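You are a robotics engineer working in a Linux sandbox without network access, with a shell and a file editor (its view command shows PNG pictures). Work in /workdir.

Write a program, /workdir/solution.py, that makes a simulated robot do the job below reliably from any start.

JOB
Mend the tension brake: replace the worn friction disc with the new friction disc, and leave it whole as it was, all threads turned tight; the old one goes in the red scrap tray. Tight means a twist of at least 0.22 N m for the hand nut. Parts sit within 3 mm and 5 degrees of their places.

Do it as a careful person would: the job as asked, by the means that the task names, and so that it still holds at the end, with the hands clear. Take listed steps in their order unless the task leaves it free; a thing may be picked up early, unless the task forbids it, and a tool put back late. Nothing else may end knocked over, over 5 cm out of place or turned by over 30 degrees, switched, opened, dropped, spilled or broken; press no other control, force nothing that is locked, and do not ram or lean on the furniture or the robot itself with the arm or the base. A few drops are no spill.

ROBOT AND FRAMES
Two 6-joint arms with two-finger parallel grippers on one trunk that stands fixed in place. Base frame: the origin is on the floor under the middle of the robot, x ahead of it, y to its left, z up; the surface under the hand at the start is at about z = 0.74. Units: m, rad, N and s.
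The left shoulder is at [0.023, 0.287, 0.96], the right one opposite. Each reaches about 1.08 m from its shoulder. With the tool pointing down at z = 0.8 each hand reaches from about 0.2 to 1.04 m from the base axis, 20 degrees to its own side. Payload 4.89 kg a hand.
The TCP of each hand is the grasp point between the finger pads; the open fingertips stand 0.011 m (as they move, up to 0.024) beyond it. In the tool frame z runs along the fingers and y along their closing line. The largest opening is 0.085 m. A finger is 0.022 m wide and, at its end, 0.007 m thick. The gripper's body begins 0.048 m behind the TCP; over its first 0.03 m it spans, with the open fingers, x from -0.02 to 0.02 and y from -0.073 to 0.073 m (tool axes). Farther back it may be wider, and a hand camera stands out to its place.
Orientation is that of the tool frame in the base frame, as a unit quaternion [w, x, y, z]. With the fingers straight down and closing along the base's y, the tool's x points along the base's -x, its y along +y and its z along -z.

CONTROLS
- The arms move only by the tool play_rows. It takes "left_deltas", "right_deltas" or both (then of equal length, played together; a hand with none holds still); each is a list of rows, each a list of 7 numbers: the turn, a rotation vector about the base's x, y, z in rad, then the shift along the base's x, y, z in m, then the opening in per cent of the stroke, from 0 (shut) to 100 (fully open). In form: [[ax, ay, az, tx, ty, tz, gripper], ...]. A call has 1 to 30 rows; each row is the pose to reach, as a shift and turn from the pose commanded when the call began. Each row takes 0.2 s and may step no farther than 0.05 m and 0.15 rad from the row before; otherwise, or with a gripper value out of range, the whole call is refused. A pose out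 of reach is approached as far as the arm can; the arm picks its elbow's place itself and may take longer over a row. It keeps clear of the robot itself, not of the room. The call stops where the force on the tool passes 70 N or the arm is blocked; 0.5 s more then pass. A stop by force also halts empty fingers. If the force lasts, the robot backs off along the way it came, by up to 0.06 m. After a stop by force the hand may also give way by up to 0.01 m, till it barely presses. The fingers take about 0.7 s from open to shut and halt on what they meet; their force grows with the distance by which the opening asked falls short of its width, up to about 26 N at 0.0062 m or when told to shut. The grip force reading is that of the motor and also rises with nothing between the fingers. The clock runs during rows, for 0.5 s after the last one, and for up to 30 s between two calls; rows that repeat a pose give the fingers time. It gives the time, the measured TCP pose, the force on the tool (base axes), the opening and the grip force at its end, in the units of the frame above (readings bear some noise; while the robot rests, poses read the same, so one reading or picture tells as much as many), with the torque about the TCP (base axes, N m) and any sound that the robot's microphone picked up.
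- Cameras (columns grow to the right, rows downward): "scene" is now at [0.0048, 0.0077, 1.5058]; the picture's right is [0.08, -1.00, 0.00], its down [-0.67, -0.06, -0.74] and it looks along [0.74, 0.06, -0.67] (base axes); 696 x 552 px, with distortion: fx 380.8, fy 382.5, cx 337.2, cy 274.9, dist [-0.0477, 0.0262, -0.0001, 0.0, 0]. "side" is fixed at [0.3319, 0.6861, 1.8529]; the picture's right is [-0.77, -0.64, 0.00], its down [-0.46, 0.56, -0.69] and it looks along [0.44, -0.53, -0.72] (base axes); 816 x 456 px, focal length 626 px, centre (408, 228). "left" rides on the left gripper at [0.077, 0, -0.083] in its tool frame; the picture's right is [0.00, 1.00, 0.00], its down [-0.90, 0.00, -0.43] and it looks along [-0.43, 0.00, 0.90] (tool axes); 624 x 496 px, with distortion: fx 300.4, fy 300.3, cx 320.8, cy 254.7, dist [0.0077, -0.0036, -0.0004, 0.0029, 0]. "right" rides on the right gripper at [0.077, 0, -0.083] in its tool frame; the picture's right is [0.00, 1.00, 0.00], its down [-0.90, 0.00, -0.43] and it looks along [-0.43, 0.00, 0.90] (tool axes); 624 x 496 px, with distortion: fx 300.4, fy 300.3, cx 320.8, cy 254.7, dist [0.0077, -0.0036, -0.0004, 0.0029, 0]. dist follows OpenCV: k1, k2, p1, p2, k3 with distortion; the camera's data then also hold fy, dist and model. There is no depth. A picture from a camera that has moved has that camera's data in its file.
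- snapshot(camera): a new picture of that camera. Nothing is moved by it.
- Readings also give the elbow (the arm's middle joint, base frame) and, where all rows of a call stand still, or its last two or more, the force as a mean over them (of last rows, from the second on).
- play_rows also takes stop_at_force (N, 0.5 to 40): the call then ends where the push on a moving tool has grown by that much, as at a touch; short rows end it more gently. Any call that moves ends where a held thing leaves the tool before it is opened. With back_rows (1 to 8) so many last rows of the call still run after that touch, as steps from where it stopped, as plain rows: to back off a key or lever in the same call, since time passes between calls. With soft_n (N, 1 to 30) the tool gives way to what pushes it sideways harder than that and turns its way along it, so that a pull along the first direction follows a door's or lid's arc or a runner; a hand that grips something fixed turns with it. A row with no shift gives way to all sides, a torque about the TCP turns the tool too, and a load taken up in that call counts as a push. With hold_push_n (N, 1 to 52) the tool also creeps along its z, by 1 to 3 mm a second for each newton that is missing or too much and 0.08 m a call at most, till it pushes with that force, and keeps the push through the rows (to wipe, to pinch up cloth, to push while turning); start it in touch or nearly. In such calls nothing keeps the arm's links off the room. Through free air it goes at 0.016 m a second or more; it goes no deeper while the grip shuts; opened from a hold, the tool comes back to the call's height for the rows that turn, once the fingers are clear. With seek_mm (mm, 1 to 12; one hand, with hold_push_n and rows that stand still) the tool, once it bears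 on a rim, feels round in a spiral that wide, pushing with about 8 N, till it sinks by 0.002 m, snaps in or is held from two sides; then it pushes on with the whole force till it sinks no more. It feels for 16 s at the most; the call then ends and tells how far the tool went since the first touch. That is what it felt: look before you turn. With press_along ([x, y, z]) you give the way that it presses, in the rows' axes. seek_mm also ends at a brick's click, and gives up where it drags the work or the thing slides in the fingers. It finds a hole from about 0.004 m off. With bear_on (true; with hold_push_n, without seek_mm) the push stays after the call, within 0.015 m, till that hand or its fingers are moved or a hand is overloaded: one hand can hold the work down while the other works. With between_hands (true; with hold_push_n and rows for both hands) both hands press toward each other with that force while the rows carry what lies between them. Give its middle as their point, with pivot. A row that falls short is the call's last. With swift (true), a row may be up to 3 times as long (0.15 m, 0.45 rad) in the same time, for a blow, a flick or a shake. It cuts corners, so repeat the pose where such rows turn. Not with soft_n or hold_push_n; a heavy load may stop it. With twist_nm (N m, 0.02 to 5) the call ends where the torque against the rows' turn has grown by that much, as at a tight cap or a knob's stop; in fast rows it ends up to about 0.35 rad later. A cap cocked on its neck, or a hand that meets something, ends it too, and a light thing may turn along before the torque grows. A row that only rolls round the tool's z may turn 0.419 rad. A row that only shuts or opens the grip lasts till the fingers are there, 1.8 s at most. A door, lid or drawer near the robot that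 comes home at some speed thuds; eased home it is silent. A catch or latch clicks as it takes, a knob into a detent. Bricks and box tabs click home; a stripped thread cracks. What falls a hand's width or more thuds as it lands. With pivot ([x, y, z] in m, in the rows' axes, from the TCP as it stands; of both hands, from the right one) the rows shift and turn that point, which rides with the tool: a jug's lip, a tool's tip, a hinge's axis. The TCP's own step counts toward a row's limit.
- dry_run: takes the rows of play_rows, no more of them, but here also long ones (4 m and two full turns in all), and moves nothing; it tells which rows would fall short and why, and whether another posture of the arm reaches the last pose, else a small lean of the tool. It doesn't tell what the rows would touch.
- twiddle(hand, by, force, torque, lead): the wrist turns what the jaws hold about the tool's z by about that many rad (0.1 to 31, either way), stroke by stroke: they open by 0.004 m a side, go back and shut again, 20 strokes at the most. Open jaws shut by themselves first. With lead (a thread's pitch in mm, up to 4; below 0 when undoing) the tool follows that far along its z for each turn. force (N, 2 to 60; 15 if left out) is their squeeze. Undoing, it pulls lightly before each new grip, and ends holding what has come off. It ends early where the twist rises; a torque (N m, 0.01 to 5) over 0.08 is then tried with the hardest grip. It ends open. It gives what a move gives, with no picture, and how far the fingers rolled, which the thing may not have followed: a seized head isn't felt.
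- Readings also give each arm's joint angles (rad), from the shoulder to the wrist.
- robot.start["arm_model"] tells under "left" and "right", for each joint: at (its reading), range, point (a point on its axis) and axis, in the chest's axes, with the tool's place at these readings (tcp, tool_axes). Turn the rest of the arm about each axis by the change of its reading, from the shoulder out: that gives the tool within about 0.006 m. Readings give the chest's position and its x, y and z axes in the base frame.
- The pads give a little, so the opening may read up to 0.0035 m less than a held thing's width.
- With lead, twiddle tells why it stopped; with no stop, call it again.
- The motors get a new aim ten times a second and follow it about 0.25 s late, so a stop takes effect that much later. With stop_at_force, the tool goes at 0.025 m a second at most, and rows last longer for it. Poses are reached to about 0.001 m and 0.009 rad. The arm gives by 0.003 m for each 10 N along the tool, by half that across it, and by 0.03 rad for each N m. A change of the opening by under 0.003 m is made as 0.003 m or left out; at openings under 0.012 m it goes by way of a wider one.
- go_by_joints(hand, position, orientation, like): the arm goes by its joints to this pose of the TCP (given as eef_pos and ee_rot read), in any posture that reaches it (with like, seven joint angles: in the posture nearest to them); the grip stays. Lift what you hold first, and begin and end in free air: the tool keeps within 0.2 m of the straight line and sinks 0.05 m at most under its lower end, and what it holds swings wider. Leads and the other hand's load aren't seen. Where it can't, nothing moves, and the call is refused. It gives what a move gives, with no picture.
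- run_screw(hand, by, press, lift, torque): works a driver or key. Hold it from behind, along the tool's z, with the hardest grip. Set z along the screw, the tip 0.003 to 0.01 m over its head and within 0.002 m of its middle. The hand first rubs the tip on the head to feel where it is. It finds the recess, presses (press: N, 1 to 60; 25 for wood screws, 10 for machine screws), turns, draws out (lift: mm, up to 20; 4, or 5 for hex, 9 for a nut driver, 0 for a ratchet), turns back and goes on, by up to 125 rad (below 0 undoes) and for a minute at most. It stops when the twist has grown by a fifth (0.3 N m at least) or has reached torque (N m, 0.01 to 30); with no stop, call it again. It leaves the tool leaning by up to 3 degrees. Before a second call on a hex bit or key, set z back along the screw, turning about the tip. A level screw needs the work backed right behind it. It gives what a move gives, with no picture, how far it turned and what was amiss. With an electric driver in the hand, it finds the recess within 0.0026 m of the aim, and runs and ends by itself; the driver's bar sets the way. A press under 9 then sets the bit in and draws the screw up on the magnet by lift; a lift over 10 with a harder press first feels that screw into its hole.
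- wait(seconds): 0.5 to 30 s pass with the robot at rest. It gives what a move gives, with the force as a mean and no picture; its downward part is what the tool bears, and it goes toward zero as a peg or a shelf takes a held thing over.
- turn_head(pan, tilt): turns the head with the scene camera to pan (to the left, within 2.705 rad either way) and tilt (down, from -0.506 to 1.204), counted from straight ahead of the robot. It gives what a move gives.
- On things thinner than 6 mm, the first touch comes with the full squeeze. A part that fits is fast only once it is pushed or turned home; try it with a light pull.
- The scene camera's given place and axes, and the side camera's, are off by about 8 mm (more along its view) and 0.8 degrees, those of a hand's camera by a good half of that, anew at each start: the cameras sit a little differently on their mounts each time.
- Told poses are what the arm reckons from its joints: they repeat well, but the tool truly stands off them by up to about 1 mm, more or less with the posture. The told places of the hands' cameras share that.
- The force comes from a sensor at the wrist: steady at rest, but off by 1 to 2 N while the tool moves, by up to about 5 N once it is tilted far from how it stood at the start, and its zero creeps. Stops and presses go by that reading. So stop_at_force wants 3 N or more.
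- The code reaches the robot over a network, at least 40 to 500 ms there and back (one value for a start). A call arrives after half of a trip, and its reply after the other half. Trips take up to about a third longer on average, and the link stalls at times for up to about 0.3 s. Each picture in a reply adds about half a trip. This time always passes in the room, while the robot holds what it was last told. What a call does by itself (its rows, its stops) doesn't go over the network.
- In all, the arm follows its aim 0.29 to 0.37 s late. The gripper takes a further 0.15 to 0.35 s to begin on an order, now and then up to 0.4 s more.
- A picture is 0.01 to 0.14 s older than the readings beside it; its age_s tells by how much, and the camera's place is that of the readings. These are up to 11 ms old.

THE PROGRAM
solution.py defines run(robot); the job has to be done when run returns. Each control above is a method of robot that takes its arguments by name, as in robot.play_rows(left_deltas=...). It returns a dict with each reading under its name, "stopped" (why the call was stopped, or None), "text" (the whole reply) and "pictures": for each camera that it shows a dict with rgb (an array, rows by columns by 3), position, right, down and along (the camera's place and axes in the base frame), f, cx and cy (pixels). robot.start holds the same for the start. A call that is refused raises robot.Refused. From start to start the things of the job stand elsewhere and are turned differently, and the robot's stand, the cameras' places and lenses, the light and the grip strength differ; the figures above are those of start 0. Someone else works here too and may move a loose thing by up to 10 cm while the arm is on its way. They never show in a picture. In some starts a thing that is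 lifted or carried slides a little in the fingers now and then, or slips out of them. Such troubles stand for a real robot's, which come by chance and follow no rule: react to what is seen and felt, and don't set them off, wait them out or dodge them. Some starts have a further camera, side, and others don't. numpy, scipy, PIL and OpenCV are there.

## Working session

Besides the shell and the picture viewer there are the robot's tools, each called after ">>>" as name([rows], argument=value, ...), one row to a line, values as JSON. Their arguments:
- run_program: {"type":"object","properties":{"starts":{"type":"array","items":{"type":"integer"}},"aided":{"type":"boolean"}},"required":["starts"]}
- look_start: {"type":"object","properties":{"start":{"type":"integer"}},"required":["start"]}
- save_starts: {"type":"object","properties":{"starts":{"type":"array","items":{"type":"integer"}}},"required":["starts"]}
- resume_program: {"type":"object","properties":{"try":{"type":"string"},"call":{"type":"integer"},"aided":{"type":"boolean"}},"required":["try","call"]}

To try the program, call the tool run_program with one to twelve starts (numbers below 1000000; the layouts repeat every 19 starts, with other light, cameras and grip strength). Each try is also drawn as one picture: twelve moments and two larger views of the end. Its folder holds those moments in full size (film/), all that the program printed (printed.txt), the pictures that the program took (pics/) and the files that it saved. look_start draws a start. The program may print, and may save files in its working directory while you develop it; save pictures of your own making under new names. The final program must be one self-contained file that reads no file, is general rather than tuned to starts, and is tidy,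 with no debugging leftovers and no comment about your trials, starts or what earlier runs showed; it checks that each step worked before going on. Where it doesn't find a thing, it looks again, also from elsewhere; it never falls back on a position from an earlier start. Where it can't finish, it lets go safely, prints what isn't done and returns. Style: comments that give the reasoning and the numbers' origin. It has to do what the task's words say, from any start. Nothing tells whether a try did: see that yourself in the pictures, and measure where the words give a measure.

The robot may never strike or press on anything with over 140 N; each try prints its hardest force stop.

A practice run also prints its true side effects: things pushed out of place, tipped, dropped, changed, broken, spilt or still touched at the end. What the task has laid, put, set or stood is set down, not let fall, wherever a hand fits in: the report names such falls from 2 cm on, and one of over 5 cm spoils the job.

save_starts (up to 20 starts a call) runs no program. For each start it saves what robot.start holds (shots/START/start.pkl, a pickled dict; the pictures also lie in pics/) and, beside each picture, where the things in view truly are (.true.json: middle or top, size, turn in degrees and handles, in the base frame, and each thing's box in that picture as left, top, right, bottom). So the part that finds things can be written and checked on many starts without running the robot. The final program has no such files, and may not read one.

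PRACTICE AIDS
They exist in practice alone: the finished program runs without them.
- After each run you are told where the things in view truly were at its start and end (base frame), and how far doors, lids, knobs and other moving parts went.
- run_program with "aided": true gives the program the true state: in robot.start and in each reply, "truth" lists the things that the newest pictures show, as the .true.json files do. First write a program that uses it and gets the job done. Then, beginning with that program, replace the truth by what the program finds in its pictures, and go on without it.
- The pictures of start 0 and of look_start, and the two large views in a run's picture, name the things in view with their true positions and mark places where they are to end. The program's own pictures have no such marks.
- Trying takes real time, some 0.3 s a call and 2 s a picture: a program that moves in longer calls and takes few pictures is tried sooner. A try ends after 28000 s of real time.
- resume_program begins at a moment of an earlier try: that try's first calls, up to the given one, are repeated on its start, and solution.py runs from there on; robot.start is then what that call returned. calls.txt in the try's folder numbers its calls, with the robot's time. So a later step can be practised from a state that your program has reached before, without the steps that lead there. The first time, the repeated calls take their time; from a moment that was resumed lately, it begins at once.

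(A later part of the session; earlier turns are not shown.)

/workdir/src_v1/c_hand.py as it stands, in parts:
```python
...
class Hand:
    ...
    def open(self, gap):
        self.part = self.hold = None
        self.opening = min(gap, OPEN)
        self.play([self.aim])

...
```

>>> run_program(starts=[7001,15342,28813,40417,93006,150221,271828,314159,466920,577215,707106,998877], aided=false)

```text
start 7001: the program ran to its end; ended at 636 s after 259 calls; force stops 0; side effects: none; picture: runs/030_start7001/film.png
truly, at the start (base frame, m): new friction disc middle [0.8, 0.258, 0.766], turned -34.0 degrees; brake drum middle [0.78, -0.05, 0.804], turned -90.0 degrees; pressure plate middle [0.78, -0.074, 0.827], turned -90.0 degrees; brake spring middle [0.78, -0.05, 0.851], turned -90.0 degrees; thrust collar middle [0.78, -0.05, 0.872], turned -90.0 degrees; hand nut middle [0.78, -0.05, 0.889], turned -90.0 degrees; red scrap tray top [0.87, -0.35, 0.745], turned -90.0 degrees; disc peg middle [0.8, 0.258, 0.758], turned -124.0 degrees
truly, at the end (base frame, m): new friction disc middle [0.78, -0.05, 0.784], turned -34.0 degrees; brake drum middle [0.78, -0.05, 0.804], turned -90.0 degrees; pressure plate middle [0.78, -0.074, 0.827], turned -89.0 degrees; brake spring middle [0.78, -0.05, 0.851], turned -90.0 degrees; thrust collar middle [0.78, -0.05, 0.872], turned -90.0 degrees; hand nut middle [0.78, -0.05, 0.889], turned -174.0 degrees; worn friction disc middle [0.868, -0.352, 0.749], turned -90.0 degrees; red scrap tray top [0.87, -0.35, 0.745], turned -90.0 degrees
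hand nut tightened to 0.39 N m
done: the new disc is in, the brake is closed, the worn disc is in the tray

start 15342: the program ran to its end; ended at 594 s after 258 calls; force stops 0; side effects: none; picture: runs/030_start15342/film.png
truly, at the start (base frame, m): new friction disc middle [0.8, 0.258, 0.766], turned -34.0 degrees; brake drum middle [0.78, -0.05, 0.804], turned -90.0 degrees; pressure plate middle [0.78, -0.074, 0.827], turned -90.0 degrees; brake spring middle [0.78, -0.05, 0.851], turned -90.0 degrees; thrust collar middle [0.78, -0.05, 0.872], turned -90.0 degrees; hand nut middle [0.78, -0.05, 0.889], turned -90.0 degrees; red scrap tray top [0.87, -0.35, 0.745], turned -90.0 degrees; scrap tray middle [0.87, -0.35, 0.757], turned -90.0 degrees
truly, at the end (base frame, m): new friction disc middle [0.78, -0.05, 0.784], turned -34.0 degrees; brake drum middle [0.78, -0.05, 0.804], turned -90.0 degrees; pressure plate middle [0.781, -0.074, 0.827], turned -89.0 degrees; brake spring middle [0.781, -0.051, 0.851], turned -90.0 degrees; thrust collar middle [0.78, -0.05, 0.872], turned -90.0 degrees; hand nut middle [0.78, -0.05, 0.889], turned -174.0 degrees; worn friction disc middle [0.868, -0.351, 0.749], turned -90.0 degrees; red scrap tray top [0.87, -0.35, 0.745], turned -90.0 degrees
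hand nut tightened to 0.35 N m
done: the new disc is in, the brake is closed, the worn disc is in the tray

start 28813: the program ran to its end; ended at 747 s after 271 calls; force stops 0; side effects: none; picture: runs/030_start28813/film.png
truly, at the start (base frame, m): new friction disc middle [0.8, 0.258, 0.766], turned -34.0 degrees; brake drum middle [0.78, -0.05, 0.804], turned -90.0 degrees; pressure plate middle [0.78, -0.074, 0.827], turned -90.0 degrees; brake spring middle [0.78, -0.05, 0.851], turned -90.0 degrees; thrust collar middle [0.78, -0.05, 0.872], turned -90.0 degrees; hand nut middle [0.78, -0.05, 0.889], turned -90.0 degrees; red scrap tray top [0.87, -0.35, 0.745], turned -90.0 degrees; disc peg middle [0.8, 0.258, 0.758], turned -124.0 degrees
truly, at the end (base frame, m): new friction disc middle [0.78, -0.05, 0.784], turned -34.0 degrees; brake drum middle [0.78, -0.05, 0.804], turned -88.0 degrees; pressure plate middle [0.78, -0.074, 0.827], turned -90.0 degrees; brake spring middle [0.78, -0.051, 0.851], turned -90.0 degrees; thrust collar middle [0.78, -0.05, 0.872], turned -91.0 degrees; hand nut middle [0.78, -0.05, 0.889], turned -171.0 degrees; worn friction disc middle [0.868, -0.347, 0.749], turned -90.0 degrees; red scrap tray top [0.87, -0.35, 0.745], turned -90.0 degrees
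the pressure plate slipped out of the fingers; trying again
hand nut tightened to 0.36 N m
done: the new disc is in, the brake is closed, the worn disc is in the tray

start 40417: the program ran to its end; ended at 613 s after 260 calls; force stops 0; side effects: none; picture: runs/030_start40417/film.png
truly, at the start (base frame, m): new friction disc middle [0.731, 0.309, 0.766], turned -40.0 degrees; brake drum middle [0.78, 0.05, 0.804], turned -90.0 degrees; pressure plate middle [0.78, 0.026, 0.827], turned -90.0 degrees; brake spring middle [0.78, 0.05, 0.851], turned -90.0 degrees; thrust collar middle [0.78, 0.05, 0.872], turned -90.0 degrees; hand nut middle [0.78, 0.05, 0.889], turned -90.0 degrees; red scrap tray top [0.87, -0.25, 0.745], turned -90.0 degrees; disc peg middle [0.731, 0.309, 0.758], turned -130.0 degrees
truly, at the end (base frame, m): new friction disc middle [0.78, 0.05, 0.784], turned -40.0 degrees; brake drum middle [0.78, 0.05, 0.804], turned -90.0 degrees; pressure plate middle [0.779, 0.026, 0.827], turned -91.0 degrees; brake spring middle [0.781, 0.05, 0.851], turned -81.0 degrees; thrust collar middle [0.78, 0.05, 0.872], turned -90.0 degrees; hand nut middle [0.78, 0.05, 0.889], turned 42.0 degrees; worn friction disc middle [0.872, -0.25, 0.749], turned -90.0 degrees; red scrap tray top [0.87, -0.25, 0.745], turned -90.0 degrees
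hand nut tightened to 0.34 N m
done: the new disc is in, the brake is closed, the worn disc is in the tray

start 93006: the program ran to its end; ended at 627 s after 260 calls; force stops 0; side effects: none; picture: runs/030_start93006/film.png
truly, at the start (base frame, m): new friction disc middle [0.942, 0.38, 0.766], turned -39.0 degrees; brake drum middle [0.83, 0.1, 0.804], turned -90.0 degrees; pressure plate middle [0.83, 0.076, 0.827], turned -90.0 degrees; brake spring middle [0.83, 0.1, 0.851], turned -90.0 degrees; thrust collar middle [0.83, 0.1, 0.872], turned -90.0 degrees; hand nut middle [0.83, 0.1, 0.889], turned -90.0 degrees; red scrap tray top [0.92, -0.2, 0.745], turned -90.0 degrees
truly, at the end (base frame, m): new friction disc middle [0.83, 0.1, 0.784], turned -39.0 degrees; brake drum middle [0.83, 0.1, 0.804], turned -90.0 degrees; pressure plate middle [0.83, 0.076, 0.827], turned -91.0 degrees; brake spring middle [0.831, 0.099, 0.851], turned -90.0 degrees; thrust collar middle [0.83, 0.1, 0.872], turned -90.0 degrees; hand nut middle [0.83, 0.1, 0.889], turned -179.0 degrees; worn friction disc middle [0.917, -0.2, 0.749], turned -90.0 degrees; red scrap tray top [0.92, -0.2, 0.745], turned -90.0 degrees
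hand nut tightened to 0.44 N m
done: the new disc is in, the brake is closed, the worn disc is in the tray

start 150221: the program ran to its end; ended at 637 s after 252 calls; force stops 0; side effects: none; picture: runs/030_start150221/film.png
truly, at the start (base frame, m): new friction disc middle [0.902, 0.291, 0.766], turned -14.0 degrees; brake drum middle [0.83, 0.15, 0.804], turned -90.0 degrees; pressure plate middle [0.83, 0.126, 0.827], turned -90.0 degrees; brake spring middle [0.83, 0.15, 0.851], turned -90.0 degrees; thrust collar middle [0.83, 0.15, 0.872], turned -90.0 degrees; hand nut middle [0.83, 0.15, 0.889], turned -90.0 degrees; red scrap tray top [0.92, -0.15, 0.745], turned -90.0 degrees; scrap tray middle [0.92, -0.15, 0.757], turned -90.0 degrees
truly, at the end (base frame, m): new friction disc middle [0.83, 0.15, 0.784], turned -14.0 degrees; brake drum middle [0.83, 0.15, 0.804], turned -90.0 degrees; pressure plate middle [0.831, 0.126, 0.827], turned -89.0 degrees; brake spring middle [0.831, 0.15, 0.851], turned -90.0 degrees; thrust collar middle [0.83, 0.15, 0.872], turned -90.0 degrees; hand nut middle [0.83, 0.15, 0.889], turned -174.0 degrees; worn friction disc middle [0.918, -0.15, 0.749], turned -90.0 degrees; red scrap tray top [0.92, -0.15, 0.745], turned -90.0 degrees
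hand nut tightened to 0.36 N m
done: the new disc is in, the brake is closed, the worn disc is in the tray

start 271828: the program ran to its end; ended at 664 s after 260 calls; force stops 0; side effects: none; picture: runs/030_start271828/film.png
truly, at the start (base frame, m): new friction disc middle [0.769, 0.205, 0.766], turned 16.0 degrees; brake drum middle [0.78, -0.05, 0.804], turned -90.0 degrees; pressure plate middle [0.78, -0.074, 0.827], turned -90.0 degrees; brake spring middle [0.78, -0.05, 0.851], turned -90.0 degrees; thrust collar middle [0.78, -0.05, 0.872], turned -90.0 degrees; hand nut middle [0.78, -0.05, 0.889], turned -90.0 degrees; red scrap tray top [0.87, -0.35, 0.745], turned -90.0 degrees
truly, at the end (base frame, m): new friction disc middle [0.78, -0.05, 0.784], turned 15.0 degrees; brake drum middle [0.78, -0.05, 0.804], turned -90.0 degrees; pressure plate middle [0.78, -0.074, 0.827], turned -91.0 degrees; brake spring middle [0.78, -0.05, 0.851], turned -90.0 degrees; thrust collar middle [0.78, -0.05, 0.872], turned -90.0 degrees; hand nut middle [0.78, -0.05, 0.889], turned 178.0 degrees; worn friction disc middle [0.868, -0.349, 0.749], turned -90.0 degrees; red scrap tray top [0.87, -0.35, 0.745], turned -90.0 degrees
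hand nut tightened to 0.35 N m
done: the new disc is in, the brake is closed, the worn disc is in the tray

start 314159: the program ran to its end; ended at 672 s after 263 calls; force stops 0; side effects: none; picture: runs/030_start314159/film.png
truly, at the start (base frame, m): new friction disc middle [0.888, 0.159, 0.766], turned -16.0 degrees; brake drum middle [0.78, -0.05, 0.804], turned -90.0 degrees; pressure plate middle [0.78, -0.074, 0.827], turned -90.0 degrees; brake spring middle [0.78, -0.05, 0.851], turned -90.0 degrees; thrust collar middle [0.78, -0.05, 0.872], turned -90.0 degrees; hand nut middle [0.78, -0.05, 0.889], turned -90.0 degrees; red scrap tray top [0.87, -0.35, 0.745], turned -90.0 degrees
truly, at the end (base frame, m): new friction disc middle [0.78, -0.05, 0.784], turned -16.0 degrees; brake drum middle [0.78, -0.05, 0.804], turned -90.0 degrees; pressure plate middle [0.78, -0.074, 0.827], turned -91.0 degrees; brake spring middle [0.781, -0.05, 0.851], turned -90.0 degrees; thrust collar middle [0.78, -0.05, 0.872], turned -90.0 degrees; hand nut middle [0.78, -0.05, 0.889], turned -172.0 degrees; worn friction disc middle [0.869, -0.351, 0.749], turned -90.0 degrees; red scrap tray top [0.87, -0.35, 0.745], turned -90.0 degrees
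hand nut tightened to 0.34 N m
done: the new disc is in, the brake is closed, the worn disc is in the tray

start 466920: the program ran to its end; ended at 731 s after 274 calls; force stops 0; side effects: none; picture: runs/030_start466920/film.png
truly, at the start (base frame, m): new friction disc middle [0.769, 0.205, 0.766], turned 16.0 degrees; brake drum middle [0.78, -0.05, 0.804], turned -90.0 degrees; pressure plate middle [0.78, -0.074, 0.827], turned -90.0 degrees; brake spring middle [0.78, -0.05, 0.851], turned -90.0 degrees; thrust collar middle [0.78, -0.05, 0.872], turned -90.0 degrees; hand nut middle [0.78, -0.05, 0.889], turned -90.0 degrees; red scrap tray top [0.87, -0.35, 0.745], turned -90.0 degrees
truly, at the end (base frame, m): new friction disc middle [0.78, -0.05, 0.784], turned 13.0 degrees; brake drum middle [0.78, -0.05, 0.804], turned -90.0 degrees; pressure plate middle [0.781, -0.074, 0.827], turned -89.0 degrees; brake spring middle [0.78, -0.05, 0.851], turned -90.0 degrees; thrust collar middle [0.78, -0.05, 0.872], turned -90.0 degrees; hand nut middle [0.78, -0.05, 0.889], turned -176.0 degrees; worn friction disc middle [0.867, -0.347, 0.749], turned -89.0 degrees; red scrap tray top [0.87, -0.35, 0.745], turned -90.0 degrees
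the pressure plate slipped out of the fingers; trying again
hand nut tightened to 0.34 N m
done: the new disc is in, the brake is closed, the worn disc is in the tray

start 577215: the program ran to its end; ended at 590 s after 253 calls; force stops 0; side effects: none; picture: runs/030_start577215/film.png
truly, at the start (base frame, m): new friction disc middle [0.769, 0.205, 0.766], turned 16.0 degrees; brake drum middle [0.78, -0.05, 0.804], turned -90.0 degrees; pressure plate middle [0.78, -0.074, 0.827], turned -90.0 degrees; brake spring middle [0.78, -0.05, 0.851], turned -90.0 degrees; thrust collar middle [0.78, -0.05, 0.872], turned -90.0 degrees; hand nut middle [0.78, -0.05, 0.889], turned -90.0 degrees; red scrap tray top [0.87, -0.35, 0.745], turned -90.0 degrees; scrap tray middle [0.87, -0.35, 0.757], turned -90.0 degrees; disc peg middle [0.769, 0.205, 0.758], turned -74.0 degrees
truly, at the end (base frame, m): new friction disc middle [0.78, -0.05, 0.784], turned 15.0 degrees; brake drum middle [0.78, -0.05, 0.804], turned -91.0 degrees; pressure plate middle [0.781, -0.074, 0.827], turned -89.0 degrees; brake spring middle [0.78, -0.05, 0.851], turned -90.0 degrees; thrust collar middle [0.78, -0.05, 0.872], turned -90.0 degrees; hand nut middle [0.78, -0.05, 0.889], turned -174.0 degrees; worn friction disc middle [0.869, -0.353, 0.749], turned -90.0 degrees; red scrap tray top [0.87, -0.35, 0.745], turned -90.0 degrees
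hand nut tightened to 0.34 N m
done: the new disc is in, the brake is closed, the worn disc is in the tray

start 707106: the program ran to its end; ended at 673 s after 253 calls; force stops 0; side effects: none; picture: runs/030_start707106/film.png
truly, at the start (base frame, m): new friction disc middle [0.848, 0.423, 0.766], turned 28.0 degrees; brake drum middle [0.88, 0.15, 0.804], turned -90.0 degrees; pressure plate middle [0.88, 0.126, 0.827], turned -90.0 degrees; brake spring middle [0.88, 0.15, 0.851], turned -90.0 degrees; thrust collar middle [0.88, 0.15, 0.872], turned -90.0 degrees; hand nut middle [0.88, 0.15, 0.889], turned -90.0 degrees; red scrap tray top [0.97, -0.15, 0.745], turned -90.0 degrees; disc peg middle [0.848, 0.423, 0.758], turned -62.0 degrees
truly, at the end (base frame, m): new friction disc middle [0.88, 0.15, 0.784], turned 28.0 degrees; brake drum middle [0.88, 0.15, 0.804], turned -90.0 degrees; pressure plate middle [0.881, 0.126, 0.827], turned -90.0 degrees; brake spring middle [0.88, 0.149, 0.851], turned -90.0 degrees; thrust collar middle [0.88, 0.15, 0.872], turned -90.0 degrees; hand nut middle [0.88, 0.15, 0.889], turned -174.0 degrees; worn friction disc middle [0.972, -0.152, 0.749], turned -90.0 degrees; red scrap tray top [0.97, -0.15, 0.745], turned -90.0 degrees
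hand nut tightened to 0.39 N m
done: the new disc is in, the brake is closed, the worn disc is in the tray

start 998877: the program ran to its end; ended at 634 s after 251 calls; force stops 0; side effects: none; picture: runs/030_start998877/film.png
truly, at the start (base frame, m): new friction disc middle [0.8, 0.258, 0.766], turned -34.0 degrees; brake drum middle [0.78, -0.05, 0.804], turned -90.0 degrees; pressure plate middle [0.78, -0.074, 0.827], turned -90.0 degrees; brake spring middle [0.78, -0.05, 0.851], turned -90.0 degrees; thrust collar middle [0.78, -0.05, 0.872], turned -90.0 degrees; hand nut middle [0.78, -0.05, 0.889], turned -90.0 degrees; red scrap tray top [0.87, -0.35, 0.745], turned -90.0 degrees
truly, at the end (base frame, m): new friction disc middle [0.78, -0.05, 0.784], turned -34.0 degrees; brake drum middle [0.78, -0.05, 0.804], turned -90.0 degrees; pressure plate middle [0.78, -0.074, 0.827], turned -90.0 degrees; brake spring middle [0.781, -0.051, 0.851], turned -89.0 degrees; thrust collar middle [0.78, -0.05, 0.872], turned -90.0 degrees; hand nut middle [0.78, -0.05, 0.889], turned -175.0 degrees; worn friction disc middle [0.869, -0.35, 0.749], turned -90.0 degrees; red scrap tray top [0.87, -0.35, 0.745], turned -90.0 degrees
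hand nut tightened to 0.39 N m
done: the new disc is in, the brake is closed, the worn disc is in the tray
```

```bash
cd /workdir; md5sum solution.py runs/028_start110/solution.py runs/030_start998877/solution.py; grep -c "DEV WRAPPER\|truth\|pickle\|open(" solution.py; echo ---; grep -l "^done" runs/0{28,29,30}_*/printed.txt | wc -l; grep -h "tightened" runs/0{28,29,30}_*/printed.txt | awk '{print $5}' | sort -n | sed -n '1p;$p'; grep "trying again\|elsewhere\|stopped\|way back" runs/0{28,29,30}_*/printed.txt
```

```text
c72e0949cf0fb55f3b9c735c24f14c57  solution.py
c72e0949cf0fb55f3b9c735c24f14c57  runs/028_start110/solution.py
c72e0949cf0fb55f3b9c735c24f14c57  runs/030_start998877/solution.py
0
---
36
0.34
0.45
runs/028_start116/printed.txt:the brake drum has slid in the fingers; trying again
runs/028_start117/printed.txt:the hand nut slipped out of the fingers; trying again
runs/029_start124/printed.txt:the fingers shut to 0 mm, not on the pressure plate; trying again
runs/029_start124/printed.txt:the hand nut has not taken the thread; trying again
runs/029_start127/printed.txt:the fingers shut to 0 mm, not on the brake spring; trying again
runs/029_start132/printed.txt:the brake drum slipped out of the fingers; trying again
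runs/029_start132/printed.txt:the brake drum slipped out of the fingers; trying again
runs/030_start28813/printed.txt:the pressure plate slipped out of the fingers; trying again
runs/030_start466920/printed.txt:the pressure plate slipped out of the fingers; trying again
```

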